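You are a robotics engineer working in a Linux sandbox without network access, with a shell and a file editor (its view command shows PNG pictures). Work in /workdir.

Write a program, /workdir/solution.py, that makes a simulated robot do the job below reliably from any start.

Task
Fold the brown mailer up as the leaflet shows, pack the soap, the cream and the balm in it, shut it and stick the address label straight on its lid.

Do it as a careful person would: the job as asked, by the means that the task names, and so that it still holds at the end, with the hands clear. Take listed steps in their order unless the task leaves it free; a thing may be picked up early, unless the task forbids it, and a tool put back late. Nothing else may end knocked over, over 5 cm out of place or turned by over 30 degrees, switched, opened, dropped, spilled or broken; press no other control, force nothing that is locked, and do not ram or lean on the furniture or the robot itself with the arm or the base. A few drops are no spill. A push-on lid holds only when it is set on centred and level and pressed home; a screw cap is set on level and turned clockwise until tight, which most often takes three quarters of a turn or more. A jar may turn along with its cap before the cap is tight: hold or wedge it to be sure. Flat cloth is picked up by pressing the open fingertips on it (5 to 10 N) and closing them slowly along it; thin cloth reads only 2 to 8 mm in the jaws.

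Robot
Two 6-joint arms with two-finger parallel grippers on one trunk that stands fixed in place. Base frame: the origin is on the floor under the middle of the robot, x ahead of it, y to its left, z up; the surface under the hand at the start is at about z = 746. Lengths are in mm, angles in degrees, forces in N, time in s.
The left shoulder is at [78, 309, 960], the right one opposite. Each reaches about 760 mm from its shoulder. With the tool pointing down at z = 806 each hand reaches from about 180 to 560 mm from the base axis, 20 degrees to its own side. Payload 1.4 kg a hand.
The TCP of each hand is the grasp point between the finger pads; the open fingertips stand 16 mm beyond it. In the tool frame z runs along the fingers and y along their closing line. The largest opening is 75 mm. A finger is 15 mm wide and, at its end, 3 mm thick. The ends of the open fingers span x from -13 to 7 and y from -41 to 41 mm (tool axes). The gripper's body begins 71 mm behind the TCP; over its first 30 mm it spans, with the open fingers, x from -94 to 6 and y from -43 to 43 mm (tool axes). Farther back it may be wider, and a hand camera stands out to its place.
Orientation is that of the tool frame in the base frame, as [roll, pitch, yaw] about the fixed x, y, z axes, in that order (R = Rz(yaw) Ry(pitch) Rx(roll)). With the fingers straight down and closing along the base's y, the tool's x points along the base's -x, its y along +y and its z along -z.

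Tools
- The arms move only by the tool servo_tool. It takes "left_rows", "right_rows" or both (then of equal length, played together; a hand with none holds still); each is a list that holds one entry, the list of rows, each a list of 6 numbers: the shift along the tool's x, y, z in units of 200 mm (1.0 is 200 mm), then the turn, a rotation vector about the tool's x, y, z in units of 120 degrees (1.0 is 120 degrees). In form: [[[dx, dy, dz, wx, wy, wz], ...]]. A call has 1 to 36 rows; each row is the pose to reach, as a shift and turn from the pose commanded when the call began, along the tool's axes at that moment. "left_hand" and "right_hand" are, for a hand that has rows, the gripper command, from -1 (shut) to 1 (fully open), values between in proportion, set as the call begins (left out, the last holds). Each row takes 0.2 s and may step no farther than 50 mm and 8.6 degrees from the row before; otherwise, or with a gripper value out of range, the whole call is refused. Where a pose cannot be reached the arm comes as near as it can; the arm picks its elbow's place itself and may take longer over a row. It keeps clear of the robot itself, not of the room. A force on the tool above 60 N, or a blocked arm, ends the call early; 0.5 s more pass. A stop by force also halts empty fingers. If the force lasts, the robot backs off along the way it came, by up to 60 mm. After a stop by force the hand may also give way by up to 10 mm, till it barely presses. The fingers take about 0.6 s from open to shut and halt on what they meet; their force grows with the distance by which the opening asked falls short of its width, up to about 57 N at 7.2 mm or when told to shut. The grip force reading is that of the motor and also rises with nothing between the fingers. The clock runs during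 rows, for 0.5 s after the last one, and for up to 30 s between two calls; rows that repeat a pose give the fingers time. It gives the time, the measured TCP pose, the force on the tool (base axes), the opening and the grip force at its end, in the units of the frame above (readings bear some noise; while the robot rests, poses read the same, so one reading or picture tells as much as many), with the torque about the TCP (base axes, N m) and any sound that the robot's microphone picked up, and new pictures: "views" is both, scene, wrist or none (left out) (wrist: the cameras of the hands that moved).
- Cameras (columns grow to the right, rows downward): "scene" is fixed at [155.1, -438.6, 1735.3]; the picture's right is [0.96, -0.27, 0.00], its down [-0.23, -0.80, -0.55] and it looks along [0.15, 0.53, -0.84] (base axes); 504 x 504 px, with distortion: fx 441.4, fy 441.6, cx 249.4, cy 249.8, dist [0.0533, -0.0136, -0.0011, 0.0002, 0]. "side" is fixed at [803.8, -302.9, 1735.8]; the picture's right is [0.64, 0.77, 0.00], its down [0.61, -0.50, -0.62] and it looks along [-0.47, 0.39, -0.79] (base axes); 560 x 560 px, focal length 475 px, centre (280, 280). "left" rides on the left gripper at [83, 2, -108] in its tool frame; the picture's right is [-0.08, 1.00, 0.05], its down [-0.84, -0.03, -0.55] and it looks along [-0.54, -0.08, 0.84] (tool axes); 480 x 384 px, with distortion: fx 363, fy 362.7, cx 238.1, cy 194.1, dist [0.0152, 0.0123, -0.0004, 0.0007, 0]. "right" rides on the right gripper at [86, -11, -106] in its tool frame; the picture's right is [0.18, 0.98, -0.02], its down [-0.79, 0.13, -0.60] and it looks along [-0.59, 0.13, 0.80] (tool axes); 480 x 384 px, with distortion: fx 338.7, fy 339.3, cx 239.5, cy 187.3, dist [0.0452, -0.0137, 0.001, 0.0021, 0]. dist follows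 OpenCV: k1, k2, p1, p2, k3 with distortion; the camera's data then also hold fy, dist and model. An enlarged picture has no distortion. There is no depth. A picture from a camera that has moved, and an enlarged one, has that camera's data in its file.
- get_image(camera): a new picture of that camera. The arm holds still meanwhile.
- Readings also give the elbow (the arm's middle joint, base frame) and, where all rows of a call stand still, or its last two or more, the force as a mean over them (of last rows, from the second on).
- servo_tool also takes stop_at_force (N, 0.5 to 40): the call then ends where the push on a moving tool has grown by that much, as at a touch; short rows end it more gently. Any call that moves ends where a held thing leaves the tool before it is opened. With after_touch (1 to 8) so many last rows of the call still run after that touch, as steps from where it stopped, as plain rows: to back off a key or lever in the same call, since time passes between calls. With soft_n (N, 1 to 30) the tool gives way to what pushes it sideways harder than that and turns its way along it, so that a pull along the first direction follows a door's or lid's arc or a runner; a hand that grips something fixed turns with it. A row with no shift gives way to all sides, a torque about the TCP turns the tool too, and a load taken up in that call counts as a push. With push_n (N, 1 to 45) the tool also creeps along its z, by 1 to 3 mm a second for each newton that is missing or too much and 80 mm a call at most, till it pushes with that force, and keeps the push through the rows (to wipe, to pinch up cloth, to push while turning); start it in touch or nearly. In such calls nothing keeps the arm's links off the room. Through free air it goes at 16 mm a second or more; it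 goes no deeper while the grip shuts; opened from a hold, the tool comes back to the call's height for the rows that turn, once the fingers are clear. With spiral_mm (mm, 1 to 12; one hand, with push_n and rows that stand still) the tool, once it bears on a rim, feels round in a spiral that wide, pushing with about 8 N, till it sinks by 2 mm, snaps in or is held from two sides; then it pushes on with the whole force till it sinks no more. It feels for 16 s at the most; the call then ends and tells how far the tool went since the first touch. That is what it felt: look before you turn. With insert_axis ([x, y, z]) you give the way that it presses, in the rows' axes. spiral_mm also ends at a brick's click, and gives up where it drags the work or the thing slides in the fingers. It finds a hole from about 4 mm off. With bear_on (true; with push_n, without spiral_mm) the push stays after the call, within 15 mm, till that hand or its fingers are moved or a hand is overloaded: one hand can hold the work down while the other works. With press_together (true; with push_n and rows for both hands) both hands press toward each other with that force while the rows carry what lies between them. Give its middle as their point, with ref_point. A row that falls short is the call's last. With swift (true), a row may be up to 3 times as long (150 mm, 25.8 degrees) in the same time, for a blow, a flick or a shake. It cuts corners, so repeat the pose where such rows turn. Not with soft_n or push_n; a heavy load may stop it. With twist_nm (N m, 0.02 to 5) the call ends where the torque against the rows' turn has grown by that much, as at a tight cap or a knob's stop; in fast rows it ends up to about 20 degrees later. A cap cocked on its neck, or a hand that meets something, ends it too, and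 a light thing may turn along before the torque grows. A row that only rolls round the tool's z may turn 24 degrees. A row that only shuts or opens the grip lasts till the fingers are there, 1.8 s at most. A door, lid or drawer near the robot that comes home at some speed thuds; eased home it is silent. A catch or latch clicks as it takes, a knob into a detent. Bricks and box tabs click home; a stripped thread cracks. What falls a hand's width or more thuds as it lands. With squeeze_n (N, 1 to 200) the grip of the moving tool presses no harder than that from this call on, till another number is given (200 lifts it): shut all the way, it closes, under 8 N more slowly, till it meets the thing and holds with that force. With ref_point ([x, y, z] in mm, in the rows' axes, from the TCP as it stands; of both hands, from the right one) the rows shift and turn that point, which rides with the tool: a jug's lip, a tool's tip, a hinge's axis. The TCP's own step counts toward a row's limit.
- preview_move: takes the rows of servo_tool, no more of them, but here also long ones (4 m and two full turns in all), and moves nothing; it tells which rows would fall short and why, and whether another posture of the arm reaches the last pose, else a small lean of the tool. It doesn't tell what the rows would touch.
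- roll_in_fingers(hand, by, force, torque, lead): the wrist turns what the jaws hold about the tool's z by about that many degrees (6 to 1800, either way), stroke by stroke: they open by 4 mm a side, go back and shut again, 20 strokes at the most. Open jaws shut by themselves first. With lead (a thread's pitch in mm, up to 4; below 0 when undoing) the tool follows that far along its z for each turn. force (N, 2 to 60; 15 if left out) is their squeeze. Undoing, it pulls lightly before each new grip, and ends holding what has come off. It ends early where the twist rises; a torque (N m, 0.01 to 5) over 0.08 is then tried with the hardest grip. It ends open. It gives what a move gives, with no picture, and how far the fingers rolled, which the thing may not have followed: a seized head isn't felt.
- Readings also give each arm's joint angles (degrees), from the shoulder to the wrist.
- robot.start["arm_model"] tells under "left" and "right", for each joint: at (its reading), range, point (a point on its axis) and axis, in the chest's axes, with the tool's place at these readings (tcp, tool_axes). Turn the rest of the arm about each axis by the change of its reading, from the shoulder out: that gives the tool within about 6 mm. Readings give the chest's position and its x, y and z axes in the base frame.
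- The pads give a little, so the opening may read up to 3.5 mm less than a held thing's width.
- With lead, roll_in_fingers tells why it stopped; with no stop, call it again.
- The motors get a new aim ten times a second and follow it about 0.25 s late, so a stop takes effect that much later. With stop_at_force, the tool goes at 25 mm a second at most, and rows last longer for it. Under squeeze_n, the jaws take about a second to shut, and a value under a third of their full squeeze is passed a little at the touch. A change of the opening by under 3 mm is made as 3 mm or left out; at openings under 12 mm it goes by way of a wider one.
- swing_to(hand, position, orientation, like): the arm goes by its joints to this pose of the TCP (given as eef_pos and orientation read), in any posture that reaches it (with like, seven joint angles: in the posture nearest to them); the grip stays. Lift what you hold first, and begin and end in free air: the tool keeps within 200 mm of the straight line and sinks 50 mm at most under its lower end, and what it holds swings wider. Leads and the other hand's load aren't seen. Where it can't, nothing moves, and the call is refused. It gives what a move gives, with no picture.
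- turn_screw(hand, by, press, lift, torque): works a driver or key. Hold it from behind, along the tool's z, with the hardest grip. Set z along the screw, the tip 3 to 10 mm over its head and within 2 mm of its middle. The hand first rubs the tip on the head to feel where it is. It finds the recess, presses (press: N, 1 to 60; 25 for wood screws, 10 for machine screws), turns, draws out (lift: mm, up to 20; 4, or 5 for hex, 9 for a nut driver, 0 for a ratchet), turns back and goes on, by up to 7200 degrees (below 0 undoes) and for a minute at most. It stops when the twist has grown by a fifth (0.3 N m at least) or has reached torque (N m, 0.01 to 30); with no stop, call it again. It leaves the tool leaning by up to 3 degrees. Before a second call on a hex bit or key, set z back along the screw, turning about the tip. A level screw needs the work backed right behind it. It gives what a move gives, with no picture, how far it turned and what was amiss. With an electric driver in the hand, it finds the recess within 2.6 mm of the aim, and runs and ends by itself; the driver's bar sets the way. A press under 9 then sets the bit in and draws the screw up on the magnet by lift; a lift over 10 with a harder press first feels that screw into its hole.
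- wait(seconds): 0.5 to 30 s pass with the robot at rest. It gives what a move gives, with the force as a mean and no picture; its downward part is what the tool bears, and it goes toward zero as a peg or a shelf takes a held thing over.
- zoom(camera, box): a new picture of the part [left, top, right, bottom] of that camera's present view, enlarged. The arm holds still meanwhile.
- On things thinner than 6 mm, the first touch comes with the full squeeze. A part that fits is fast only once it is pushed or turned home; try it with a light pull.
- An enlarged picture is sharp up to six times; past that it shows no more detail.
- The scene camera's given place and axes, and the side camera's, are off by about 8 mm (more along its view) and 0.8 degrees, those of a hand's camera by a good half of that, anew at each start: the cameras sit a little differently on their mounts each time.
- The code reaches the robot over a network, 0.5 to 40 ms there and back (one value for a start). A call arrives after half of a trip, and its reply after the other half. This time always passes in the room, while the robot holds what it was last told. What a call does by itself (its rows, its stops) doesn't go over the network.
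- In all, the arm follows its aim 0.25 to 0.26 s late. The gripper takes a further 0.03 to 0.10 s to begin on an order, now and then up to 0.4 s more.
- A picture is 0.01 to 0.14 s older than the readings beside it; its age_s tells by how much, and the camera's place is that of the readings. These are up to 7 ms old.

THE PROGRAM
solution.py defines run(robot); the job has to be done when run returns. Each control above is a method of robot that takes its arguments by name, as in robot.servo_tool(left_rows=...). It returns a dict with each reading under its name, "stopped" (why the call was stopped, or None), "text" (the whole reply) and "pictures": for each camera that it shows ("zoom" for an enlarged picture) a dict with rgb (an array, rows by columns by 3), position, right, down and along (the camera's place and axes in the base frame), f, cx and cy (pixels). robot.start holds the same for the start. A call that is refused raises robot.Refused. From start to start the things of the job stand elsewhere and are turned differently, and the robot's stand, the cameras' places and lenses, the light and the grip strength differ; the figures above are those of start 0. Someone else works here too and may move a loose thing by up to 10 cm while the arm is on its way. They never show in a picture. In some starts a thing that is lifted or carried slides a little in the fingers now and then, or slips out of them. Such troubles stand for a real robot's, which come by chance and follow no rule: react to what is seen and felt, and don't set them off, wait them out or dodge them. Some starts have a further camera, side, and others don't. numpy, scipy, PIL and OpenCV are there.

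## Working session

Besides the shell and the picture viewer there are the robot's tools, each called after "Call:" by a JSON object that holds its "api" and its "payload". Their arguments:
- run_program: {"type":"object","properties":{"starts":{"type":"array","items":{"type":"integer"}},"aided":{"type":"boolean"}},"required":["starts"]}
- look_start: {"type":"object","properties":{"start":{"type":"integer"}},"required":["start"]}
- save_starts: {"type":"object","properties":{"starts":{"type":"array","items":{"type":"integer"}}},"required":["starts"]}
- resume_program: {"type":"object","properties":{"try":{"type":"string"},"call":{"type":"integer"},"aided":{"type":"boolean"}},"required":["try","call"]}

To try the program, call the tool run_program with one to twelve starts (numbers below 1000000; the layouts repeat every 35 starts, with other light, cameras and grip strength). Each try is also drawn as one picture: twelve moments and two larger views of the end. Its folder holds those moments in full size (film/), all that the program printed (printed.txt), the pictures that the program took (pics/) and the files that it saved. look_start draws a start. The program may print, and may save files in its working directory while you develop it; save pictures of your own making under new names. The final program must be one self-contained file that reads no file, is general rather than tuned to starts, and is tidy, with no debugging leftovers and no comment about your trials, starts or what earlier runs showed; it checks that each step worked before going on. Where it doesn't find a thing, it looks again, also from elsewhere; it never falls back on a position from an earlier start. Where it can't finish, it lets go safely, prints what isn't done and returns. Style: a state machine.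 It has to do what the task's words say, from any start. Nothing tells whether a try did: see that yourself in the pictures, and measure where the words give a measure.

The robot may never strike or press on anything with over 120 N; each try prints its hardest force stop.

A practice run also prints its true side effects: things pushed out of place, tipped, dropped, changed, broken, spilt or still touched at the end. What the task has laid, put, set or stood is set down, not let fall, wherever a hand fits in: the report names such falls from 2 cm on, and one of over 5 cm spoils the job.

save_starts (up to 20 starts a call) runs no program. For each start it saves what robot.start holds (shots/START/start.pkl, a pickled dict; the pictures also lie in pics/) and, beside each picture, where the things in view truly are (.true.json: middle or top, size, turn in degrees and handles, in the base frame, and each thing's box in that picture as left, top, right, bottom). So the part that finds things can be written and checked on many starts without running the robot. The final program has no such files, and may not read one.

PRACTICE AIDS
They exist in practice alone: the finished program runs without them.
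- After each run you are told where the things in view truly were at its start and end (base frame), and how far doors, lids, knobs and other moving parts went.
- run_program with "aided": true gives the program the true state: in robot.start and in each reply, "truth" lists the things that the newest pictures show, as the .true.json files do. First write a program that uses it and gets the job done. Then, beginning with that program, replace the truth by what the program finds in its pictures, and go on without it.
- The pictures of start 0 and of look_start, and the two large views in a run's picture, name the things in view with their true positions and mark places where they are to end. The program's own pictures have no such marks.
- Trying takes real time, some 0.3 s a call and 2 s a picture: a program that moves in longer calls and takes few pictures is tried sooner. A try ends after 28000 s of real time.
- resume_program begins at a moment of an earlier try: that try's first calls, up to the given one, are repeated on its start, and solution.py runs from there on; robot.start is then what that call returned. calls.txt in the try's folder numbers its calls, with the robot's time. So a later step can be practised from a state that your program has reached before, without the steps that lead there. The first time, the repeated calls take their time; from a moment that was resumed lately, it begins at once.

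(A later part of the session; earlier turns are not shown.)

```bash
cd /workdir && sed -i "s/r\['clock'\]-log\[k-1\]\['reply'\]\['clock'\]/r['clock']-log[k-1]['reply'].get('clock',r['clock'])/; s/range(n-3,n+3)/range(n-2,n+3)/; s/in(n-3,n)/in(n-2,n)/" /tmp/g.py && python3 /tmp/g.py; python3 -c "
import json
for t in json.load(open('shots/8/pics/000_scene.true.json')) if 0 else []: pass"; grep -h -E "cream|balm" runs/096_start*/notes.txt | grep -v -E "found|still|choose" | cut -c1-420 | head -12; cat exp/squeeze3.py
```

```text
206 cream 1.3s w49.1 F0 [32.0] | 6.6s w47.0 F5  | 2.1s w31.0 F4 [32.0] | 1.3s w31.0 F4  | 7.6s w31.0 F4 
206 balm 1.4s w40.9 F0 [23.0] | 6.5s w38.6 F4  | 2.2s w23.0 F5 [23.0] | 1.3s w23.0 F4  | 7.1s w23.0 F5 
210 cream 1.4s w45.8 F0 [29.0] | 6.5s w43.6 F5  | 2.2s w27.7 F5 [29.0] | 1.3s w27.8 F4  | 7.6s w27.8 F5 
210 balm 1.4s w40.0 F0 [22.0] | 6.5s w37.6 F4  | 2.2s w21.8 F5 [22.0] | 1.3s w21.8 F5  | 8.0s w21.8 F4 
221 cream 1.3s w48.5 F0 [31.0] | 6.5s w46.0 F3  | 2.2s w30.5 F4 [31.0] | 1.3s w30.5 F4  | 8.1s w30.5 F4 
221 balm 1.3s w40.0 F0 [22.0] | 6.5s w37.5 F4  | 2.2s w22.0 F5 [22.0] | 1.3s w22.0 F5  | 8.1s w22.0 F5 
225 cream 1.3s w46.5 F0 [29.0] | 6.6s w37.4 F3  | 2.1s w28.0 F5 [29.0] | 1.4s w28.0 F5  | 6.8s w28.0 F4 
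225 balm 1.4s w40.9 F0 [24.0] | 6.6s w32.2 F2  | 2.1s w23.1 F6 [24.0] | 1.4s w23.1 F6  | 2.2s w23.1 F6 
230 cream 1.5s w48.6 F0 [32.0] | 6.5s w46.6 F6  | 2.1s w30.9 F6 [32.0] | 1.4s w30.9 F6  | 10.3s w30.9 F6 
230 balm 1.3s w39.0 F0 [22.0] | 6.6s w36.8 F4  | 2.1s w21.6 F9 [22.0] | 1.4s w21.6 F8  | 7.4s w21.6 F8 
232 cream 1.3s w46.4 F0 [29.0] | 6.6s w40.0 F3  | 2.6s w29.2 F7 [29.0] | 1.3s w29.2 F7  | 8.1s w29.2 F7 
232 balm 1.3s w40.0 F0 [23.0] | 6.6s w25.9 F3  | 2.1s w22.7 F7 [23.0] | 1.3s w22.7 F7  | 6.8s w22.7 F8 
233 cream 1.4s w49.8 F0 [32.0] | 6.5s w47.6 F3  | 2.1s w31.6 F3 [32.0] | 1.4s w31.6 F3  | 7.3s w31.6 F4 
233 balm 1.4s w37.8 F0 [21.0] | 6.5s w29.1 F3  | 2.1s w20.4 F7 [21.0] | 1.3s w20.4 F7  | 7.6s w20.4 F8 
234 cream 1.3s w47.1 F0 [30.0] | 6.5s w45.1 F6  | 2.1s w28.8 F4 [30.0] | 1.4s w28.8 F4  | 6.4s w28.8 F4 
234 balm 1.3s w38.1 F0 [21.0] | 6.6s w36.3 F8  | 2.1s w20.7 F3 [21.0] | 1.3s w20.7 F3  | 6.2s w20.7 F3 
235 cream 1.4s w48.4 F0 [30.0] | 6.5s w46.3 F5  | 2.1s w30.1 F3 [30.0] | 1.4s w30.1 F4  | 7.0s w30.1 F3 
235 balm 1.4s w39.8 F0 [22.0] | 6.5s w37.4 F3  | 2.2s w22.0 F5 [22.0] | 1.3s w21.8 F5  | 7.3s w21.8 F5 
236 cream 1.4s w45.5 F0 [28.0] | 6.5s w43.5 F6  | 2.1s w27.3 F4 [28.0] | 1.3s w27.3 F4  | 7.4s w27.3 F4 
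236 balm 1.3s w39.7 F0 [22.0] | 6.5s w37.4 F3  | 2.1s w21.8 F6 [22.0] | 1.4s w21.8 F6  | 7.1s w21.8 F7 
253 cream 1.4s w46.4 F0 [29.0] | 6.5s w44.5 F4  | 2.2s w28.1 F3 [29.0] | 1.3s w28.1 F3  | 6.4s w28.1 F3 
253 balm 1.3s w38.0 F0 [21.0] | 6.6s w35.7 F4  | 2.2s w20.1 F5 [21.0] | 1.3s w20.1 F4  | 5.9s w20.1 F4 
255 cream 1.3s w46.4 F0 [29.0] | 6.5s w43.2 F5  | 2.1s w27.4 F6 [29.0] | 1.4s w27.4 F6  | 8.0s w27.4 F7 
255 balm 1.4s w38.9 F0 [22.0] | 6.5s w37.1 F6  | 2.1s w21.2 F7 [22.0] | 1.4s w21.2 F7  | 6.5s w21.2 F7 
[80 113s] balm w 22.8
[112 202s] balm good 14.4:34.9/4 F14>22.4/6 18.5:38.9/4 F14>26.4/0 16.5:36.7/3 F15>23.3/0 17.3:37.7/4 F16>21.9/5 14.9:35.4/3 F15>21.2/11 13.8:34.3/3crack F15>19.6/4 18.7:36.7/4 F15>19.9/1 12.1:30.3/6 F14>19.7/2
[120 216s] cream w 31.1
[152 304s] cream good 14.1:43.2/5 F15>30.3/5 19.1:47.8/4 F15>29.6/8 16.2:45.2/5 F16>29.4/5 17.2:45.9/4 F16>29.6/12 15.3:44.0/4 F16>28.6/6 13.3:41.8/2 F15>29.1/3 17.7:46.8/5 F14>29.9/0 12.9:41.7/4 F15>28.9/5
[80 111s] balm w 23.2
[112 199s] balm good 14.1:35.0/4 F16>22.8/9 18.6:39.4/3 F15>23.3/2 16.2:37.1/4 F17>22.2/11 16.9:37.8/3 F15>22.4/6 15.1:36.0/4 F14>22.7/2 13.4:34.3/4 F15>21.8/6 17.5:36.0/4 F15>21.6/12 12.3:33.4/4 F15>21.5/11
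[120 211s] cream w 31.9
[152 298s] cream good 13.5:43.0/3 F15>30.7/6 18.7:48.2/4 F15>30.5/9 16.5:43.4/4 F16>30.8/5 17.9:46.6/3 F15>31.1/6 15.0:44.3/2 F16>29.6/17 13.3:40.6/4 F15>29.2/11 17.9:47.4/4 F14>30.8/0 12.9:42.2/3 F15>28.1/10
[90 129s] balm w 22.1
[122 215s] balm good 14.6:34.2/3 F12>21.8/5 18.6:35.5/2 F13>21.4/12 15.9:35.6/3 F13>25.2/0 16.9:36.5/3 F14>21.2/5 15.0:30.9/3 F13>21.4/3 13.3:29.2/3 F12>18.6/18crack 18.1:34.8/3 F12>18.2/13 12.9:28.9/3 F12>17.6/4
[130 228s] cream w 28.7
[162 315s] cream good 14.6:41.0/3 F13>27.9/3 19.1:45.4/3 F13>27.6/8 16.5:42.8/3 F12>27.7/8 17.7:44.1/3 F14>28.2/3 15.2:41.6/4 F13>27.3/10 13.5:39.8/3 F13>27.6/7 17.7:43.9/2 F16>28.3/4 12.4:38.6/3 F13>27.2/9
def main(robot):
    job=revive(Job,robot); job.state_survey(); arm=job.arms['left']; plain=job.rig.grip; call=job.rig.call
    class Stop_(Exception): pass
    last={}
    def spy(tool,**a):
        r=call(tool,**a); last.update(r); return r
    job.rig.call=spy
    def R():
        s='%.1f/%.0f%s'%(arm.opening,last['left_grip_force'],job.rig.heard); job.rig.heard=''; return s
    def grip(hand,width,rows=3,**o):
        if o.get('squeeze_n')!=4: return plain(hand,width,rows,**o)
        w0=arm.opening; out=[]; ln=2*job.goods[DEV['nm']].half[0]; w={'cream':(ln+.8)/3.26-.3,'balm':(ln-.7)/3.2}[DEV['nm']]
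        w+=.3*(DEV['nm']=='cream'); off={'cream':.6,'balm':.3}[DEV['nm']]; note(DEV['nm'],'w %.1f'%w)
        low=shifted(arm.goal,-4*EZ); home=arm.goal
        for sq,P0 in ((7,12),(7,8),(5,9),(3,7),(1,5)):
            out=[]; job.rig.play({hand:[home]*2},{hand:w+24},squeeze_n=200)
            job.shove(hand,[low]*4,[-k*EZ for k in (2,P0,P0,P0)],30); P=P0; a=arm.opening; out.append('%.1f'%a)
            for i in range(16):
                t=DEV['clock']
                job.rig.play({hand:[low]*2},{hand:0} if i==0 else None,{hand:[-P*EZ]},**({'squeeze_n':sq} if i==0 else {})); out.append('P%.1f(%.0f):'%(P,arm.force[2])+R())
                if arm.opening<w+0.4 and a-arm.opening<0.3: break
                if a-arm.opening<1.0: P-=0.7
                a=arm.opening
            job.shove(hand,[low,low,home,home],[-k*EZ for k in (P/2,0,0,0)],30)
            note(DEV['nm'],'good',sq,*out,'>'+R())
        plain(hand,w0,3,squeeze_n=200); job.lift_off(hand,50); raise Stop_()
    job.rig.grip=grip
    for name in ('balm','cream'):
        for _ in range(2):
            job.find_cartons([name],job.around(job.goods[name],260)+job.beside('left'))
            DEV['nm']=name
            try: job.pick(name)
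            except Stop_: break
            except Failure as e: note('F',e)
```

```bash
cd /workdir && grep -n "CHECKPOINT pick" runs/102_start253/notes.txt; cat > exp/sq4.py <<'E'
def main(robot):
    job=revive(Job,robot); arm=job.arms['left']; s=robot.start
    print({k:v for k,v in s.items() if 'left' in k and 'joint' not in k or k in('heard','stopped','clock')})
    for i in range(2):
        r=robot.wait(seconds=0.5); print(r['left_grip_width'],r['left_grip_force'],r.get('heard'))
    r=robot.get_image(camera='left'); print([t for t in r['truth'] if t['name']=='balm'])
    for a in job.arms.values(): a.read(s)
    print(arm.tip, lean_of(job.goods['balm'].place@inv(job.goods['balm'].place)@arm.pose), apply(inv(job.goods['balm'].place),arm.tip))
E
python3 tools/build.py exp/sq4.py runs/102_start253/$(grep "CHECKPOINT pick balm" runs/102_start253/notes.txt | sed 's/^\[\([0-9]*\).*/ck_\1.pkl/')
```

```text
196:[322 614s] == CHECKPOINT pick cream TRUE box[396, -32, 744] yaw40 tilt0
214:[341 659s] == CHECKPOINT pick balm TRUE 
231:[360 698s] == CHECKPOINT pick soap TRUE 
```

Call:
{"api": "resume_program", "payload": {"try": "101_start253", "call": 348, "aided": true}}

```text
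start 253: the program ran to its end; ended at 673 s after 3 calls; force stops 0; side effects: order board is still touched; picture: runs/103_start253/film.png
truly, at the start (base frame, mm): brown mailer middle [409.0, -53.0, 744.0], turned -147.0 degrees; soap middle [398.0, 415.0, 758.0], turned -61.0 degrees; brown mailer inside top [411.0, -56.0, 745.0], turned -147.0 degrees; cream middle [438.0, 340.0, 756.0], turned 11.0 degrees; balm middle [492.0, 249.0, 757.0], turned 167.0 degrees; address label middle [342.0, -453.0, 817.0], turned -77.0 degrees; label feeder middle [367.0, -447.0, 780.0], turned -77.0 degrees; brown mailer right lid wing middle [411.0, -259.0, 744.0], turned to 0.0 degrees (shut 90.0, open 0.0); teal t-shirt middle [302.0, -684.0, 779.0], its own corners (two of the hem, then the upper outer ends) [[297.0, -763.0, 744.0], [290.0, -689.0, 744.0], [398.0, -640.0, 743.0], [217.0, -733.0, 743.0]], the middle of its top edge [320.0, -601.0, 747.0], 19% lying open; brown mailer right back ear middle [355.0, -190.0, 744.0], turned to 0.0 degrees (shut 90.0, open 0.0); brown mailer right inner wall middle [242.0, -160.0, 744.0], turned to 0.0 degrees (shut 90.0, open 0.0); brown mailer right wall top middle [270.0, -142.0, 744.0], turned to 0.0 degrees (shut 90.0, open 0.0); brown mailer right outer wall middle [300.0, -123.0, 744.0], turned to -0.0 degrees (shut 90.0, open 0.0); brown mailer tuck flap middle [548.0, -269.0, 744.0], turned to -0.0 degrees (shut 90.0, open 0.0); order board middle [455.0, 339.0, 745.0], turned 25.0 degrees; washcloth middle [513.0, -657.0, 764.0], its own corners [[499.0, -704.0, 745.0], [576.0, -621.0, 745.0], [480.0, -635.0, 781.0], [416.0, -722.0, 745.0]], 28% lying open
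truly, at the end (base frame, mm): brown mailer middle [394.0, -30.0, 744.0], turned -50.0 degrees; soap middle [398.0, 416.0, 758.0], turned -61.0 degrees; brown mailer inside top [397.0, -27.0, 745.0], turned -50.0 degrees; cream middle [404.0, -20.0, 754.0], turned -50.0 degrees; balm middle [492.0, 249.0, 757.0], turned 167.0 degrees; address label middle [342.0, -453.0, 817.0], turned -77.0 degrees; order board middle [455.0, 339.0, 745.0], turned 25.0 degrees; left drawer of the table middle [378.0, 209.0, 647.0], slid to 49.8 (shut 0.0, open 310.0); brown mailer left lid wing middle [366.0, 91.0, 862.0], turned to 2.4 degrees (shut 90.0, open 0.0); brown mailer left back ear middle [357.0, 63.0, 774.0], turned to 89.5 degrees (shut 90.0, open 0.0); label feeder middle [367.0, -447.0, 780.0], turned -77.0 degrees; brown mailer back wall middle [438.0, 7.0, 775.0], turned to 89.2 degrees (shut 90.0, open 0.0); brown mailer left outer wall middle [331.0, 45.0, 775.0], turned to 89.6 degrees (shut 90.0, open 0.0); brown mailer left inner wall middle [335.0, 40.0, 777.0], turned to 99.2 degrees (shut 90.0, open 0.0); brown mailer left wall top middle [333.0, 43.0, 807.0], turned to 80.0 degrees (shut 90.0, open 0.0); brown mailer lid middle [438.0, 7.0, 862.0], turned to 0.5 degrees (shut 90.0, open 0.0)
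truly, parts that move: brown mailer right lid wing turns from 90 (shut) to 0 (open) degrees: 0 at the start, 0 to 0 on the way, 0 at the end; brown mailer right back ear turns from 90 (shut) to 0 (open) degrees: 0 at the start, -34.6 to 167.3 on the way, 89.6 at the end; brown mailer right inner wall turns from 90 (shut) to 0 (open) degrees: 0 at the start, -0.3 to 111.1 on the way, 99.2 at the end; brown mailer right wall top turns from 90 (shut) to 0 (open) degrees: 0 at the start, 0 to 98.7 on the way, 80.1 at the end; brown mailer right outer wall turns from 90 (shut) to 0 (open) degrees: -0 at the start, -0 to 90.6 on the way, 89.6 at the end; brown mailer tuck flap turns from 90 (shut) to 0 (open) degrees: -0 at the start, -0 to -0 on the way, -0 at the end; brown mailer lid turns from 90 (shut) to 0 (open) degrees: -0 at the start, -0 to 6.6 on the way, 0.5 at the end; brown mailer back wall turns from 90 (shut) to 0 (open) degrees: -0 at the start, -0.4 to 149.7 on the way, 89.2 at the end
{'stopped': None, 'clock': 670.8, 'left_eef_pos': [484.3, 248.7, 762.0], 'left_orientation': [-178.6, 20.5, 166.2], 'left_contact_force': [-0.4, 0.2, 18.0], 'left_mean force': [-0.84, 0.19, 18.25], 'left_torque': [0.07, 0.03, -0.01], 'left_grip_width': 34.2, 'left_grip_force': 4.4, 'left_elbow': [249.0, 280.0, 1162.1]}
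34.2 4.4 None
34.2 4.4 None
[{'name': 'balm', 'centre': [492.0, 249.0, 757.0], 'size': [67.0, 21.0, 19.0], 'yaw': 167.0, 'tilt': 0, 'foot_top_z': [748.0, 767.0]}]
[486.5 241.9   3.8] 166/19/165 [  2.7   3.  -11.4]
```

```bash
cd /workdir; python3 - <<'E'
import pickle
L=pickle.load(open('runs/102_start253/log.pkl','rb'))
seen=set()
for e in L:
    k=(e['tool'],tuple(e['reply'].get('pictures') or ()))
    if k not in seen: seen.add(k); print(k,[x for x in e['reply'] if 'right' not in x])
print([ (e['n'],e['reply']['text'][:900]) for e in L if e['n']==349])
E
```

```text
('servo_tool', ()) ['stopped', 'text', 'clock', 'left_eef_pos', 'left_orientation', 'left_contact_force', 'left_torque', 'left_grip_width', 'left_grip_force', 'left_joint angles', 'left_elbow', "left joints allow a turn about the tool's z of", 'chest position', 'chest axes', 'truth', 'pictures']
('get_image', ('scene',)) ['stopped', 'text', 'taken', 'truth', 'pictures']
('zoom', ('zoom',)) ['stopped', 'text', '2.07 times; it has an f, cx and cy of its own', 'truth', 'pictures']
('get_image', ('side',)) ['stopped', 'text', 'taken', 'truth', 'pictures']
('get_image', ('right',)) ['stopped', 'text', 'taken', 'truth', 'pictures']
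('get_image', ('left',)) ['stopped', 'text', 'taken', 'truth', 'pictures']
('wait', ()) ['stopped', 'text', 'clock', 'left_eef_pos', 'left_orientation', 'left_contact_force', 'left_mean force', 'left_torque', 'left_grip_width', 'left_grip_force', 'left_joint angles', 'left_elbow', 'chest position', 'chest axes', 'truth', 'pictures']
[(349, "clock: 677.9\nleft_eef_pos: [487.1, 249.4, 770.2]\nleft_orientation: [-178.4, 21.0, 166.5]\nleft_contact_force: [-1.4, 0.2, 0.1]\nleft_mean force: [-0.68, 0.14, -0.71]\nleft_torque: [0.01, 0.0, 0.02]\nleft_grip_width: 20.1\nleft_grip_force: 5.0\nleft_joint angles: [5.8, 39.2, 0.0, 102.2, 18.0, 85.7, -7.2]\nleft_elbow: [246.2, 281.1, 1165.0]\nright_eef_pos: [243.9, -431.5, 975.9]\nright_orientation: [180.0, 7.7, 144.9]\nright_contact_force: [0.2, 1.1, 0.0]\nright_mean force: [-0.11, 0.51, -0.76]\nright_torque: [-0.01, 0.0, -0.03]\nright_grip_width: 0.0\nright_grip_force: 38.6\nright_joint angles: [-35.6, -7.6, 0.0, 111.7, 68.1, 89.9, -0.4]\nright_elbow: [48.0, -291.0, 1222.0]\nleft joints allow a turn about the tool's z of: [110.0, -130.0]\nchest position: [0.0, -0.0, 960.0]\nchest axes: [[1.0, 0.0, 0.0], [0.0, 1.0, 0.0], [0.0, 0.0, 1.0]]")]
```

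```bash
cd /workdir && cat > exp/sq4.py <<'E'
def main(robot):
    job=revive(Job,robot); hand='left'; arm=job.arms[hand]; s=robot.start; call=job.rig.call; last={}
    def spy(tool,**a):
        r=call(tool,**a); last.update(r); return r
    job.rig.call=spy
    def R():
        s='%.1f/%.0f%s'%(arm.opening,last['left_grip_force'],job.rig.heard); job.rig.heard=''; return s
    for a in job.arms.values(): a.read(s); a.restart()
    low=shifted(arm.pose,1*EZ); home=shifted(low,4*EZ); arm.rows([low]*9,[-18*EZ]*9)
    t=s['clock']; job.shove(hand,[low]*2+[home]*6,[-k*EZ for k in [8]+[0]*7]); print('first',R(),'%.1fs'%(last['clock']-t))
    w=arm.opening; job.rig.grip(hand,w+17,squeeze_n=200); job.rig.settle(hand,last); out=[]
    for i in range(24):
        job.rig.play({hand:[home]*2},{hand:w+24},squeeze_n=200); job.rig.play({hand:[home]*2},{hand:w+17+0.37*(i%6)},squeeze_n=200); a=arm.opening
        job.shove(hand,[low]*4,[-k*EZ for k in (2,10,18,18)])
        job.rig.play({hand:[low]*6},{hand:0},{hand:[-18*EZ]},squeeze_n=4); b=arm.opening; t=last['clock']
        job.shove(hand,[low]*2+[home]*6,[-k*EZ for k in [8]+[0]*7]); out.append('%.1f>%.1f>%s(%.1f)'%(a-w,b-w,R(),last['clock']-t)); w=arm.opening
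        if w<14: break
    print(*out)
E
python3 tools/build.py exp/sq4.py runs/102_start253/ck_341.pkl
```

```text
(no output)
```

Call:
{"api": "resume_program", "payload": {"try": "101_start253", "call": 348, "aided": false}}

```text
start 253: the program ran to its end; ended at 824 s after 63 calls; force stops 0; side effects: order balm broken; order balm is still touched; picture: runs/104_start253/film.png
truly, at the start (base frame, mm): brown mailer middle [409.0, -53.0, 744.0], turned -147.0 degrees; soap middle [398.0, 415.0, 758.0], turned -61.0 degrees; brown mailer inside top [411.0, -56.0, 745.0], turned -147.0 degrees; cream middle [438.0, 340.0, 756.0], turned 11.0 degrees; balm middle [492.0, 249.0, 757.0], turned 167.0 degrees; address label middle [342.0, -453.0, 817.0], turned -77.0 degrees; label feeder middle [367.0, -447.0, 780.0], turned -77.0 degrees; brown mailer right lid wing middle [411.0, -259.0, 744.0], turned to 0.0 degrees (shut 90.0, open 0.0); teal t-shirt middle [302.0, -684.0, 779.0], its own corners (two of the hem, then the upper outer ends) [[297.0, -763.0, 744.0], [290.0, -689.0, 744.0], [398.0, -640.0, 743.0], [217.0, -733.0, 743.0]], the middle of its top edge [320.0, -601.0, 747.0], 19% lying open; brown mailer right back ear middle [355.0, -190.0, 744.0], turned to 0.0 degrees (shut 90.0, open 0.0); brown mailer right inner wall middle [242.0, -160.0, 744.0], turned to 0.0 degrees (shut 90.0, open 0.0); brown mailer right wall top middle [270.0, -142.0, 744.0], turned to 0.0 degrees (shut 90.0, open 0.0); brown mailer right outer wall middle [300.0, -123.0, 744.0], turned to -0.0 degrees (shut 90.0, open 0.0); brown mailer tuck flap middle [548.0, -269.0, 744.0], turned to -0.0 degrees (shut 90.0, open 0.0); order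 board middle [455.0, 339.0, 745.0], turned 25.0 degrees; washcloth middle [513.0, -657.0, 764.0], its own corners [[499.0, -704.0, 745.0], [576.0, -621.0, 745.0], [480.0, -635.0, 781.0], [416.0, -722.0, 745.0]], 28% lying open
truly, at the end (base frame, mm): brown mailer middle [394.0, -30.0, 744.0], turned -50.0 degrees; soap middle [399.0, 417.0, 758.0], turned -61.0 degrees; brown mailer inside top [397.0, -27.0, 745.0], turned -50.0 degrees; cream middle [404.0, -20.0, 754.0], turned -50.0 degrees; balm middle [493.0, 243.0, 757.0], turned 166.0 degrees; address label middle [342.0, -453.0, 817.0], turned -77.0 degrees; order board middle [456.0, 342.0, 745.0], turned 26.0 degrees; left drawer of the table middle [378.0, 209.0, 647.0], slid to 49.8 (shut 0.0, open 310.0); brown mailer left lid wing middle [366.0, 91.0, 862.0], turned to 2.4 degrees (shut 90.0, open 0.0); label feeder middle [367.0, -447.0, 780.0], turned -77.0 degrees; brown mailer back wall middle [438.0, 7.0, 775.0], turned to 89.2 degrees (shut 90.0, open 0.0); brown mailer left outer wall middle [331.0, 45.0, 775.0], turned to 89.6 degrees (shut 90.0, open 0.0); brown mailer left inner wall middle [335.0, 40.0, 777.0], turned to 99.2 degrees (shut 90.0, open 0.0); brown mailer left wall top middle [333.0, 43.0, 807.0], turned to 80.0 degrees (shut 90.0, open 0.0); brown mailer lid middle [438.0, 7.0, 862.0], turned to 0.5 degrees (shut 90.0, open 0.0); brown mailer tuck flap middle [439.0, 7.0, 944.0], turned to -0.0 degrees (shut 90.0, open 0.0)
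truly, parts that move: brown mailer right lid wing turns from 90 (shut) to 0 (open) degrees: 0 at the start, 0 to 0 on the way, 0 at the end; brown mailer right back ear turns from 90 (shut) to 0 (open) degrees: 0 at the start, 0 to 0 on the way, 0 at the end; brown mailer right inner wall turns from 90 (shut) to 0 (open) degrees: 0 at the start, 0 to 0 on the way, 0 at the end; brown mailer right wall top turns from 90 (shut) to 0 (open) degrees: 0 at the start, 0 to 0 on the way, 0 at the end; brown mailer right outer wall turns from 90 (shut) to 0 (open) degrees: -0 at the start, -0 to -0 on the way, -0 at the end; brown mailer tuck flap turns from 90 (shut) to 0 (open) degrees: -0 at the start, -0 to -0 on the way, -0 at the end; left drawer of the table slides from 0 (shut) to 310 (open) mm: 49.8 at the start, 49.8 to 49.8 on the way, 49.8 at the end; brown mailer left lid wing turns from 90 (shut) to 0 (open) degrees: 2.4 at the start, 2.4 to 2.4 on the way, 2.4 at the end
first 20.9/2 2.2s
16.7>14.4>19.8/5(2.2) 17.1>14.4>18.6/6(2.2) 18.3>16.0>19.0/4(2.2) 17.9>15.6>19.0/4(2.1) 19.0>16.0>19.0/4(2.1) 19.0>16.3>17.9/7(2.1) 16.7>12.1>17.5/7(2.1) 17.1>12.5>17.1/8crack(2.1) 18.2>12.5>17.1/7(2.1) 17.9>15.6>17.1/6(2.2) 18.2>15.6>17.1/6(2.2) 19.0>14.8>13.7/1(2.7)
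```

```bash
cd /workdir
cmp solution.py final_100.py | head -1; diff -r src src_100 && echo src unchanged; grep -h -E "step|near|speed" runs/094_start*/notes.txt | cut -c1-330
```

```text
solution.py final_100.py differ: byte 6278, line 167
src unchanged
```

```bash
cd /workdir && ls -d runs/09[4-7]* runs/07[5-9]*; for r in 094 095 097; do for d in runs/${r}_*; do echo == $d; grep -h -E "(cream|balm|speed) " $d/notes.txt | grep -v -E "found|still|choose|CHECK" | sed 's/^[^]]*] //' | cut -c1-250 | head -8; done; done | head -70; sed -n 1,22p exp/squeeze.py
```

```text
runs/075_start117
runs/076_start117
runs/077_start117
runs/077_start140
runs/077_start143
runs/077_start160
runs/077_start162
runs/077_start168
runs/078_start117
runs/078_start140
runs/078_start143
runs/078_start168
runs/079_start117
runs/094_start117
runs/094_start140
runs/094_start206
runs/094_start210
runs/095_start117
runs/095_start206
runs/095_start210
runs/096_start117
runs/096_start206
runs/096_start210
runs/097_start206
runs/097_start210
== runs/094_start117
balm limit w 22.8 22.4/6 22.4/5 21.4/8 21.9/3 21.8/4 21.2/9 21.8/2 20.7/10 20.9/7 20.9/6 21.9/0 21.2/2 20.7/7 21.8/0 21.8/0 21.8/0 21.2/3 22.3/0
balm then shut 20.2/11>20.1/4 21.9/0>19.9/5 20.9/0>19.2/6crack 21.2/0>19.2/6 21.2/0>18.5/3 20.6/0>17.9/4 21.8/0>17.0/4 19.0/0>16.5/4
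cream limit w 30.9 30.6/3 29.6/5 29.9/3 29.1/6 28.2/6 30.3/0 29.6/2 29.6/0 28.4/5 28.4/6 29.6/1 29.6/0 29.6/0 29.1/2 29.9/0 29.9/0 29.9/0 29.9/0
cream then shut 29.9/0>28.1/6 30.1/0>27.4/7 27.9/3>27.9/3 28.7/0>20.7/0crack 29.8/0>21.1/3 27.4/0>18.4/5 27.5/0>17.9/4 29.9/0>17.7/4
== runs/094_start140
balm limit w 22.0 22.1/4 21.9/6 22.1/3 21.4/4 21.2/6 20.0/0crack 19.1/0 21.2/0 21.2/0 19.1/0 21.2/0 20.2/0 19.3/0 21.4/0 21.4/0 20.2/0 18.6/0 18.6/0
balm then shut 18.6/0>16.8/7 20.7/0>16.8/7 19.8/0>16.8/6 20.7/0>16.8/7 18.2/0>16.8/6 19.8/0>16.8/5 20.7/0>16.8/6 20.7/0>16.8/7
cream limit w 28.3 28.1/4 26.2/0crack 27.1/0 25.3/0 26.5/0 26.5/0 27.4/0 27.6/0 26.5/0 25.5/0 24.8/0 24.8/0 24.8/0 26.9/0 24.8/0 24.8/0 26.9/0 24.8/0
cream then shut 24.8/0>23.0/7 26.9/0>23.2/3 26.2/0>23.0/5 26.0/0>23.0/6 27.1/0>23.0/6 26.9/0>23.5/2 26.5/0>23.0/4 27.1/0>23.0/7
== runs/094_start206
balm limit w 23.1 23.2/4 22.9/5 21.5/2 22.6/0 21.6/0 21.6/0 21.6/0 21.7/0 22.7/0 22.7/0 21.7/0 20.9/6 21.8/0 22.0/0 22.0/0 21.0/6 22.0/0 21.4/2
balm then shut 21.1/4>21.1/4 21.4/1>19.4/4crack 19.8/1>19.2/5 22.2/0>19.1/5 22.1/0>19.1/5 21.1/0>18.6/4 21.6/0>18.2/6 22.3/0>17.9/6
cream limit w 31.7 31.1/4 30.4/10 30.4/9 30.4/9 31.0/4 30.1/0crack 30.1/0 31.2/0 31.2/0 30.2/0 30.2/0 31.2/0 31.2/0 30.4/0 30.4/0 28.3/0 30.4/0 28.3/0
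cream then shut 28.3/0>24.7/7 30.8/0>25.2/3 30.2/0>24.7/8 30.7/0>25.2/2 30.2/0>24.7/8 29.8/0>24.8/6 29.8/0>24.7/7 29.8/0>24.8/6
== runs/094_start210
balm limit w 22.0 21.8/5 21.8/5 20.2/1 19.9/3 20.2/2 20.3/1 21.3/0 20.3/0 20.3/0 19.9/2 20.2/1 20.2/1 21.3/0 19.8/6 19.8/5 20.7/0 20.7/0 20.7/0
balm then shut 19.8/5>19.8/6 20.7/0>19.1/8 19.2/5>19.2/5 19.2/5>19.2/5 19.2/6>19.2/5 19.2/6>19.2/5 19.2/6>19.2/6 20.3/0>18.5/4crack
cream limit w 28.4 27.6/6 26.4/0crack 27.6/0 25.5/0 27.6/0 27.8/0 27.9/0 27.0/0 25.1/0 25.1/0 27.4/0 26.4/0 25.5/0 26.5/0 27.6/0 25.9/0 26.9/0 25.4/0
cream then shut 25.4/0>21.1/6 27.0/0>21.6/2 26.7/0>21.4/3 27.6/0>21.3/4 27.3/0>21.2/5 27.2/0>21.1/7 26.0/0>21.2/5 26.3/0>21.1/6
== runs/095_start117
F the balm has been moved
cream w 31.3
cream good 18.2:1.1*** 15.3:1.1*** 11.3:-0.5 20.9:1.2 17.4:-0.6 14.1:0.1*** 12.3:-0.5*** 20.8:1.1crack 17.3:-0.6 15.0:0.8 11.4:-0.5 20.9:-0.3 17.7:7.5 14.4:0.1 11.3:0.1 20.3:0.6 17.3:1.2 14.3:0.1 12.3:0.9*** 20.4:-0.6
cream bad 18.8:0.1 16.3:0.1 13.2:0.3 19.4:-0.1 16.5:0.4 13.4:0.6 19.3:0.1 16.3:0.1 13.2:0.1
== runs/095_start206
balm w 23.1
balm good 17.3:-0.4* 15.1:3.0crack 11.6:0.1 20.6:0.8 17.6:0.2 14.6:0.1 11.6:0.6 20.6:0.2 17.6:0.5 14.6:0.3 11.6:0.4 20.6:0.2 17.6:0.3 14.6:0.1 11.6:0.1 20.6:0.3 17.6:0.2 14.6:0.0 11.7:0.2 20.6:0.1
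balm bad 18.6:0.1*** 15.6:0.2*** 12.7:0.1* 18.7:0.1* 15.7:0.2* 13.6:0.1*** 19.6:0.0*** 15.8:0.1 13.6:0.1***
cream w 32.0
cream good 17.6:0.3** 14.3:3.6crack 11.3:-0.4 20.8:0.5 17.3:0.3 14.3:-0.4 11.8:0.5 20.3:0.5 17.3:0.1 14.3:0.1 11.3:-0.3* 20.7:0.4 17.3:-0.3 14.7:-0.2 11.6:0.4 20.3:0.3 17.3:-0.5 14.9:0.2 11.3:0.0 20.4:0.1
cream bad 19.4:0.0 16.4:0.0 13.4:0.0 19.4:0.0 16.4:0.0 13.4:0.0 19.4:0.0 16.4:0.0 13.4:0.2
== runs/095_start210
balm w 22.1
balm good 17.5:0.1* 14.6:2.9 11.6:0.1 20.6:0.9crack 17.6:0.8 14.6:0.1 11.6:0.2 20.7:0.5 17.5:0.2 14.7:0.1 11.7:0.5 20.6:0.4 17.6:0.1 14.6:0.1 11.6:0.3 20.6:0.3 17.6:0.1 14.6:0.1 11.6:0.1 20.6:0.3
balm bad 19.6:0.0*** 15.7:0.3 13.7:0.1*** 19.7:0.1*** 15.8:0.1 13.5:0.2 18.6:0.2*** 16.6:0.1*** 13.6:0.1***
cream w 28.7
cream good 17.4:3.7crack 14.4:0.1 11.4:-0.5 20.9:-0.2 17.5:0.8 15.2:0.7*** 11.4:0.6 20.3:0.5 17.3:0.3 14.4:0.1 11.4:0.1 20.3:0.3 17.4:-0.5 14.9:0.2 11.3:0.1 21.3:0.1*** 18.3:0.4*** 14.4:-0.5 12.0:-0.2 20.5:0.1
cream bad 19.2:0.1 16.4:-0.1 13.5:0.1 19.2:0.1 16.3:0.3 13.3:0.2 19.3:0.1 16.3:0.0 13.4:-0.1
== runs/097_start206
balm w 23.1
balm good 7 47.4 P12.0(15):43.0/5 P12.0(15):43.0/4 P11.3(15):43.0/5 P10.6(15):43.0/4 P9.9(14):43.0/4 P9.2(12):32.2/4 P9.2(11):23.2/5 P9.2(11):23.2/5 >23.0/4
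balm good 7 47.0 P8.0(9):22.3/10 P8.0(9):22.3/10 >22.3/10
balm good 5 47.2 P9.0(12):37.2/3 P9.0(12):37.2/3 P8.3(12):37.1/3 P7.6(10):23.4/2 P7.6(10):20.6/6 P7.6(10):20.6/5 >20.6/5
balm good 3 47.6 P7.0(10):39.7/3 P7.0(10):39.7/2 P6.3(10):39.7/2 P5.6(9):39.7/3 P4.9(7):39.6/2 P4.2(6):39.5/2 P3.5(7):39.5/2 P2.8(2):25.1/0 P2.8(4):19.6/6crack P2.8(4):19.6/5 >19.6/6
balm good 1 47.5 P5.0(7):44.8/1 P5.0(7):44.8/1 P4.3(8):44.8/1 P3.6(8):44.8/2 P2.9(5):44.8/1 P2.2(4):44.8/1 P1.5(4):44.8/1 P0.8(4):38.8/1 P0.8(3):38.8/1 P0.1(3):38.8/1 P-0.6(2):38.8/1 P-1.3(1):26.5/0 P-1.3(1):19.3/10 P-1.3(0):19.1/4 >19.1/4
cream w 32.0
cream good 7 56.2 P12.0(13):31.4/5 P12.0(13):31.4/4 >27.7/19
== runs/097_start210
balm w 22.1
balm good 7 45.5 P12.0(11):21.6/8 P12.0(11):21.6/8 >21.6/8
balm good 7 45.6 P8.0(7):21.7/7 P8.0(7):21.7/7 >21.7/7
balm good 5 45.6 P9.0(9):19.6/2 P9.0(9):19.8/3 >19.8/4
balm good 3 45.8 P7.0(7):18.5/5crack P7.0(7):18.5/5 >18.6/6
balm good 1 45.5 P5.0(4):39.6/1 P5.0(4):39.6/1 P4.3(5):39.6/0 P3.6(2):39.6/1 P2.9(4):23.9/1 P2.9(2):18.7/4 P2.9(3):18.7/4 >18.7/4
cream w 28.7
cream good 7 52.6 P12.0(12):27.3/10 P12.0(11):27.3/9 >27.3/9
def main(robot):
    job=revive(Job,robot); arm=job.arms['left']; plain=job.rig.grip
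    class Stop_(Exception): pass
    def grip(hand,width,rows=3,**o):
        if o.get('squeeze_n')!=GENTLE: return plain(hand,width,rows,**o)
        w0=arm.opening; R=lambda:'%.1f/%.0f%s'%(arm.opening,DEV['log'][-1]['reply']['left_grip_force'],DEV['log'][-1]['reply'].get('heard',''))
        out=[]
        for i in range(5): plain(hand,0,1,squeeze_n=6); out.append(R())
        plain(hand,0,3,squeeze_n=10); out.append(R()); note('course',w0,*out)
        for f,n in ((4,14),(7,14),(10,7)):
            out=[]
            for i in range(7):
                plain(hand,w0-i,3,squeeze_n=200); plain(hand,0,n,squeeze_n=f); out.append(R())
            note('squeeze',f,*out)
        plain(hand,w0,3,squeeze_n=200); job.lift_off(hand,50); raise Stop_()
    job.rig.grip=grip
    for name in ('cream','balm'):
        job.find_cartons([name],job.around(job.obstacles[name],260))
        try: job.pick(name)
        except Stop_: pass
```

```bash
cd /workdir && sed -n '/^def main/,$p' runs/094_start210/solution.py | cut -c1-260 | head -30; python3 - <<'E'
import pickle
for s in (140,210):
    L=pickle.load(open('/workdir/runs/094_start%d/log.pkl'%s,'rb')); out=[]
    for e in L:
        r=e['reply']
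        if 'left_grip_width' in r and 20<r['left_grip_width']<60: out.append('%.1f/%.0f%s'%(r['left_grip_width'],r['left_grip_force'],'C'*('crack' in str(r.get('heard')))))
    k=[i for i,o in enumerate(out) if o.endswith('C') and o.startswith('26')][0]
    print(s,out[:16],out[k-6:k+8])
E
```

```text
def main(robot):
    job=revive(Job,robot); job.state_survey(); arm=job.arms['left']; plain=job.rig.grip; call=job.rig.call
    class Stop_(Exception): pass
    last={}
    def spy(tool,**a):
        r=call(tool,**a); last.update(r); return r
    job.rig.call=spy
    def R():
        s='%.1f/%.0f%s'%(arm.opening,last['left_grip_force'],job.rig.heard); job.rig.heard=''; return s
    def grip(hand,width,rows=3,**o):
        if o.get('squeeze_n')!=4: return plain(hand,width,rows,**o)
        w0=arm.opening; out=[]; ln=2*job.goods[DEV['nm']].half[0]; w={'cream':(ln+.8)/3.26-.3,'balm':(ln-.7)/3.2}[DEV['nm']]
        for i in range(18):
            plain(hand,w-1.7,7,squeeze_n=4); out.append(R()); plain(hand,w+14+i%3*0.4,1,squeeze_n=200)
        note(DEV['nm'],'limit w %.1f'%w,*out); out=[]
        for i in range(8):
            plain(hand,w-2.0,7,squeeze_n=4); a=R(); plain(hand,0,3,squeeze_n=4); out.append(a+'>'+R()); plain(hand,w+14,1,squeeze_n=200)
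        note(DEV['nm'],'then shut',*out)
        plain(hand,w0,3,squeeze_n=200); job.lift_off(hand,50); raise Stop_()
    job.rig.grip=grip
    for name in ('balm','cream'):
        for _ in range(2):
            job.find_cartons([name],job.around(job.goods[name],260)+job.beside('left'))
            DEV['nm']=name
            try: job.pick(name)
            except Stop_: break
            except Failure as e: note('F',e)Traceback (most recent call last):
  File "<stdin>", line 7, in <module>
IndexError: list index out of range
```

```bash
cd /workdir && cat > exp/sq5.py <<'E'
def main(robot):
    job=revive(Job,robot); hand='left'; arm=job.arms[hand]; s=robot.start; call=job.rig.call; last={}
    def spy(tool,**a):
        r=call(tool,**a); last.update(r); return r
    job.rig.call=spy
    def R():
        s='%.1f/%.0f%s'%(arm.opening,last['left_grip_force'],job.rig.heard); job.rig.heard=''; return s
    for a in job.arms.values(): a.read(s); a.restart()
    low=shifted(arm.pose,1*EZ); home=shifted(low,4*EZ); arm.rows([low]*9,[-18*EZ]*9)
    job.rig.play({hand:[low,home,home,home]},{hand:40},squeeze_n=200); job.rig.settle(hand,last); w=20.9
    for d in (0.4,1.0,1.6,2.2,2.8):
        out=[]
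        for i in range(6):
            job.rig.play({hand:[home]},{hand:w+14}); job.rig.play({hand:[home]},{hand:w-d+4}); a=arm.opening
            P=(32,32,18)[i%3]
            job.shove(hand,[low]*4,[-k*EZ for k in (2,P/2,P,P)])
            job.rig.play({hand:[low]*2},{hand:w-d},{hand:[-P*EZ]}); b=R()
            job.shove(hand,[low]*5+[home]*2,[-k*P*EZ for k in (.8,.6,.4,.2,0,0,0)]); out.append('%.1f>%s>%s'%(a,b,R()))
        print('target %.1f:'%(w-d),*out)
E
python3 tools/build.py exp/sq5.py runs/102_start253/ck_341.pkl
```

```text
(no output)
```

Call:
{"api": "resume_program", "payload": {"try": "101_start253", "call": 348, "aided": false}}

```text
start 253: the program ran to its end; ended at 865 s after 152 calls; force stops 0; side effects: order balm broken; the hand isn't clear of order balm; picture: runs/105_start253/film.png
truly, at the start (base frame, mm): brown mailer middle [409.0, -53.0, 744.0], turned -147.0 degrees; soap middle [398.0, 415.0, 758.0], turned -61.0 degrees; brown mailer inside top [411.0, -56.0, 745.0], turned -147.0 degrees; cream middle [438.0, 340.0, 756.0], turned 11.0 degrees; balm middle [492.0, 249.0, 757.0], turned 167.0 degrees; address label middle [342.0, -453.0, 817.0], turned -77.0 degrees; label feeder middle [367.0, -447.0, 780.0], turned -77.0 degrees; brown mailer right lid wing middle [411.0, -259.0, 744.0], turned to 0.0 degrees (shut 90.0, open 0.0); teal t-shirt middle [302.0, -684.0, 779.0], its own corners (two of the hem, then the upper outer ends) [[297.0, -763.0, 744.0], [290.0, -689.0, 744.0], [398.0, -640.0, 743.0], [217.0, -733.0, 743.0]], the middle of its top edge [320.0, -601.0, 747.0], 19% lying open; brown mailer right back ear middle [355.0, -190.0, 744.0], turned to 0.0 degrees (shut 90.0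, open 0.0); brown mailer right inner wall middle [242.0, -160.0, 744.0], turned to 0.0 degrees (shut 90.0, open 0.0); brown mailer right wall top middle [270.0, -142.0, 744.0], turned to 0.0 degrees (shut 90.0, open 0.0); brown mailer right outer wall middle [300.0, -123.0, 744.0], turned to -0.0 degrees (shut 90.0, open 0.0); brown mailer tuck flap middle [548.0, -269.0, 744.0], turned to -0.0 degrees (shut 90.0, open 0.0); order board middle [455.0, 339.0, 745.0], turned 25.0 degrees; washcloth middle [513.0, -657.0, 764.0], its own corners [[499.0, -704.0, 745.0], [576.0, -621.0, 745.0], [480.0, -635.0, 781.0], [416.0, -722.0, 745.0]], 28% lying open
truly, at the end (base frame, mm): brown mailer middle [394.0, -30.0, 744.0], turned -50.0 degrees; soap middle [400.0, 420.0, 758.0], turned -60.0 degrees; brown mailer inside top [397.0, -27.0, 745.0], turned -50.0 degrees; cream middle [404.0, -20.0, 754.0], turned -50.0 degrees; balm middle [495.0, 244.0, 757.0], turned 166.0 degrees; address label middle [342.0, -453.0, 817.0], turned -77.0 degrees; order board middle [457.0, 346.0, 745.0], turned 26.0 degrees; left drawer of the table middle [378.0, 209.0, 647.0], slid to 49.8 (shut 0.0, open 310.0); brown mailer left lid wing middle [366.0, 91.0, 862.0], turned to 2.4 degrees (shut 90.0, open 0.0); label feeder middle [367.0, -447.0, 780.0], turned -77.0 degrees; brown mailer back wall middle [438.0, 7.0, 775.0], turned to 89.2 degrees (shut 90.0, open 0.0); brown mailer left outer wall middle [331.0, 45.0, 775.0], turned to 89.6 degrees (shut 90.0, open 0.0); brown mailer left inner wall middle [335.0, 40.0, 777.0], turned to 99.2 degrees (shut 90.0, open 0.0); brown mailer left wall top middle [333.0, 43.0, 807.0], turned to 80.0 degrees (shut 90.0, open 0.0);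 brown mailer lid middle [438.0, 7.0, 862.0], turned to 0.5 degrees (shut 90.0, open 0.0); brown mailer tuck flap middle [439.0, 7.0, 944.0], turned to -0.0 degrees (shut 90.0, open 0.0)
truly, parts that move: brown mailer right lid wing turns from 90 (shut) to 0 (open) degrees: 0 at the start, 0 to 0 on the way, 0 at the end; brown mailer right back ear turns from 90 (shut) to 0 (open) degrees: 0 at the start, 0 to 0 on the way, 0 at the end; brown mailer right inner wall turns from 90 (shut) to 0 (open) degrees: 0 at the start, 0 to 0 on the way, 0 at the end; brown mailer right wall top turns from 90 (shut) to 0 (open) degrees: 0 at the start, 0 to 0 on the way, 0 at the end; brown mailer right outer wall turns from 90 (shut) to 0 (open) degrees: -0 at the start, -0 to -0 on the way, -0 at the end; brown mailer tuck flap turns from 90 (shut) to 0 (open) degrees: -0 at the start, -0 to -0 on the way, -0 at the end; left drawer of the table slides from 0 (shut) to 310 (open) mm: 49.8 at the start, 49.8 to 49.8 on the way, 49.8 at the end; brown mailer left lid wing turns from 90 (shut) to 0 (open) degrees: 2.4 at the start, 2.4 to 2.4 on the way, 2.4 at the end
target 20.5: 23.9>21.3/6>20.5/4 24.7>21.7/6>21.3/2 23.9>20.5/3>20.5/3 24.7>21.7/5>20.1/0 24.3>20.9/5>20.1/0 24.3>20.9/3>20.1/0
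target 19.9: 24.3>20.9/4>20.1/0 24.3>21.3/6>20.1/0 23.9>21.3/5>20.1/0 23.9>20.9/5>20.1/0 23.9>21.3/5>20.1/0 23.9>20.9/4>20.1/0
target 19.3: 23.2>20.5/8>19.4/1 23.2>20.1/5>19.4/0 23.2>20.1/5>19.4/0 23.2>20.1/5>19.4/0 23.2>20.1/5>19.4/0 23.2>19.8/3>19.4/0
target 18.7: 22.4>19.0/4>19.0/3 22.8>20.5/8>18.2/0crack 23.2>18.6/2>18.2/0 23.2>19.0/5>18.2/0 23.2>20.1/5>19.4/0 23.2>19.8/3>19.4/0
target 18.1: 22.0>19.0/4>18.2/0 22.0>19.0/4>18.2/0 22.0>18.6/2>18.2/0 22.0>18.6/3>18.2/0 22.0>19.0/5>18.2/0 22.0>19.0/4>18.2/0
```

```bash
cd /workdir; cat > exp/sq6.py <<'E'
def main(robot):
    job=revive(Job,robot); hand='left'; arm=job.arms[hand]; s=robot.start; call=job.rig.call; last={}
    def spy(tool,**a):
        r=call(tool,**a); last.update(r); return r
    job.rig.call=spy
    for a in job.arms.values(): a.read(s); a.restart()
    low=shifted(arm.pose,1*EZ); home=shifted(low,4*EZ); arm.rows([low]*9,[-18*EZ]*9)
    job.rig.play({hand:[low,home,home,home]},{hand:40},squeeze_n=200); job.rig.settle(hand,last)
    d=(job.obstacles['board'].place[:3,3]-apply(home,TIP))*vec(1,1,0)
    job.rig.line(hand,[shifted(home,40*EZ),shifted(home,40*EZ+d),shifted(home,d)]); home,low=shifted(home,d),shifted(low,d)
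    for latched in (0,1):
      for i in range(9 if not latched else 14):
        job.rig.play({hand:[home]*2},{hand:75},squeeze_n=200)
        if latched:
            job.shove(hand,[low]*4,[-k*EZ for k in (2,10,22,22)]); job.rig.play({hand:[low]},{hand:0},{hand:[-22*EZ]},squeeze_n=4); out=['%.0f|'%arm.opening]
            job.rig.play({hand:[shifted(home,3*EZ)]})
        else:
            job.rig.play({hand:[shifted(home,3*EZ)]},{hand:0},squeeze_n=4); out=[]
        out.append('%.0f'%arm.opening)
        for k in range(9):
            w,t=arm.opening,last['clock']; job.rig.call('wait',seconds=0.5)
            if arm.opening<3: break
            out.append('%.1f/%.0f'%((w-arm.opening)*0.5/(last['clock']-t),last['left_grip_force']))
        print(*out)
E
python3 tools/build.py exp/sq6.py runs/102_start253/ck_341.pkl
```

```text
(no output)
```

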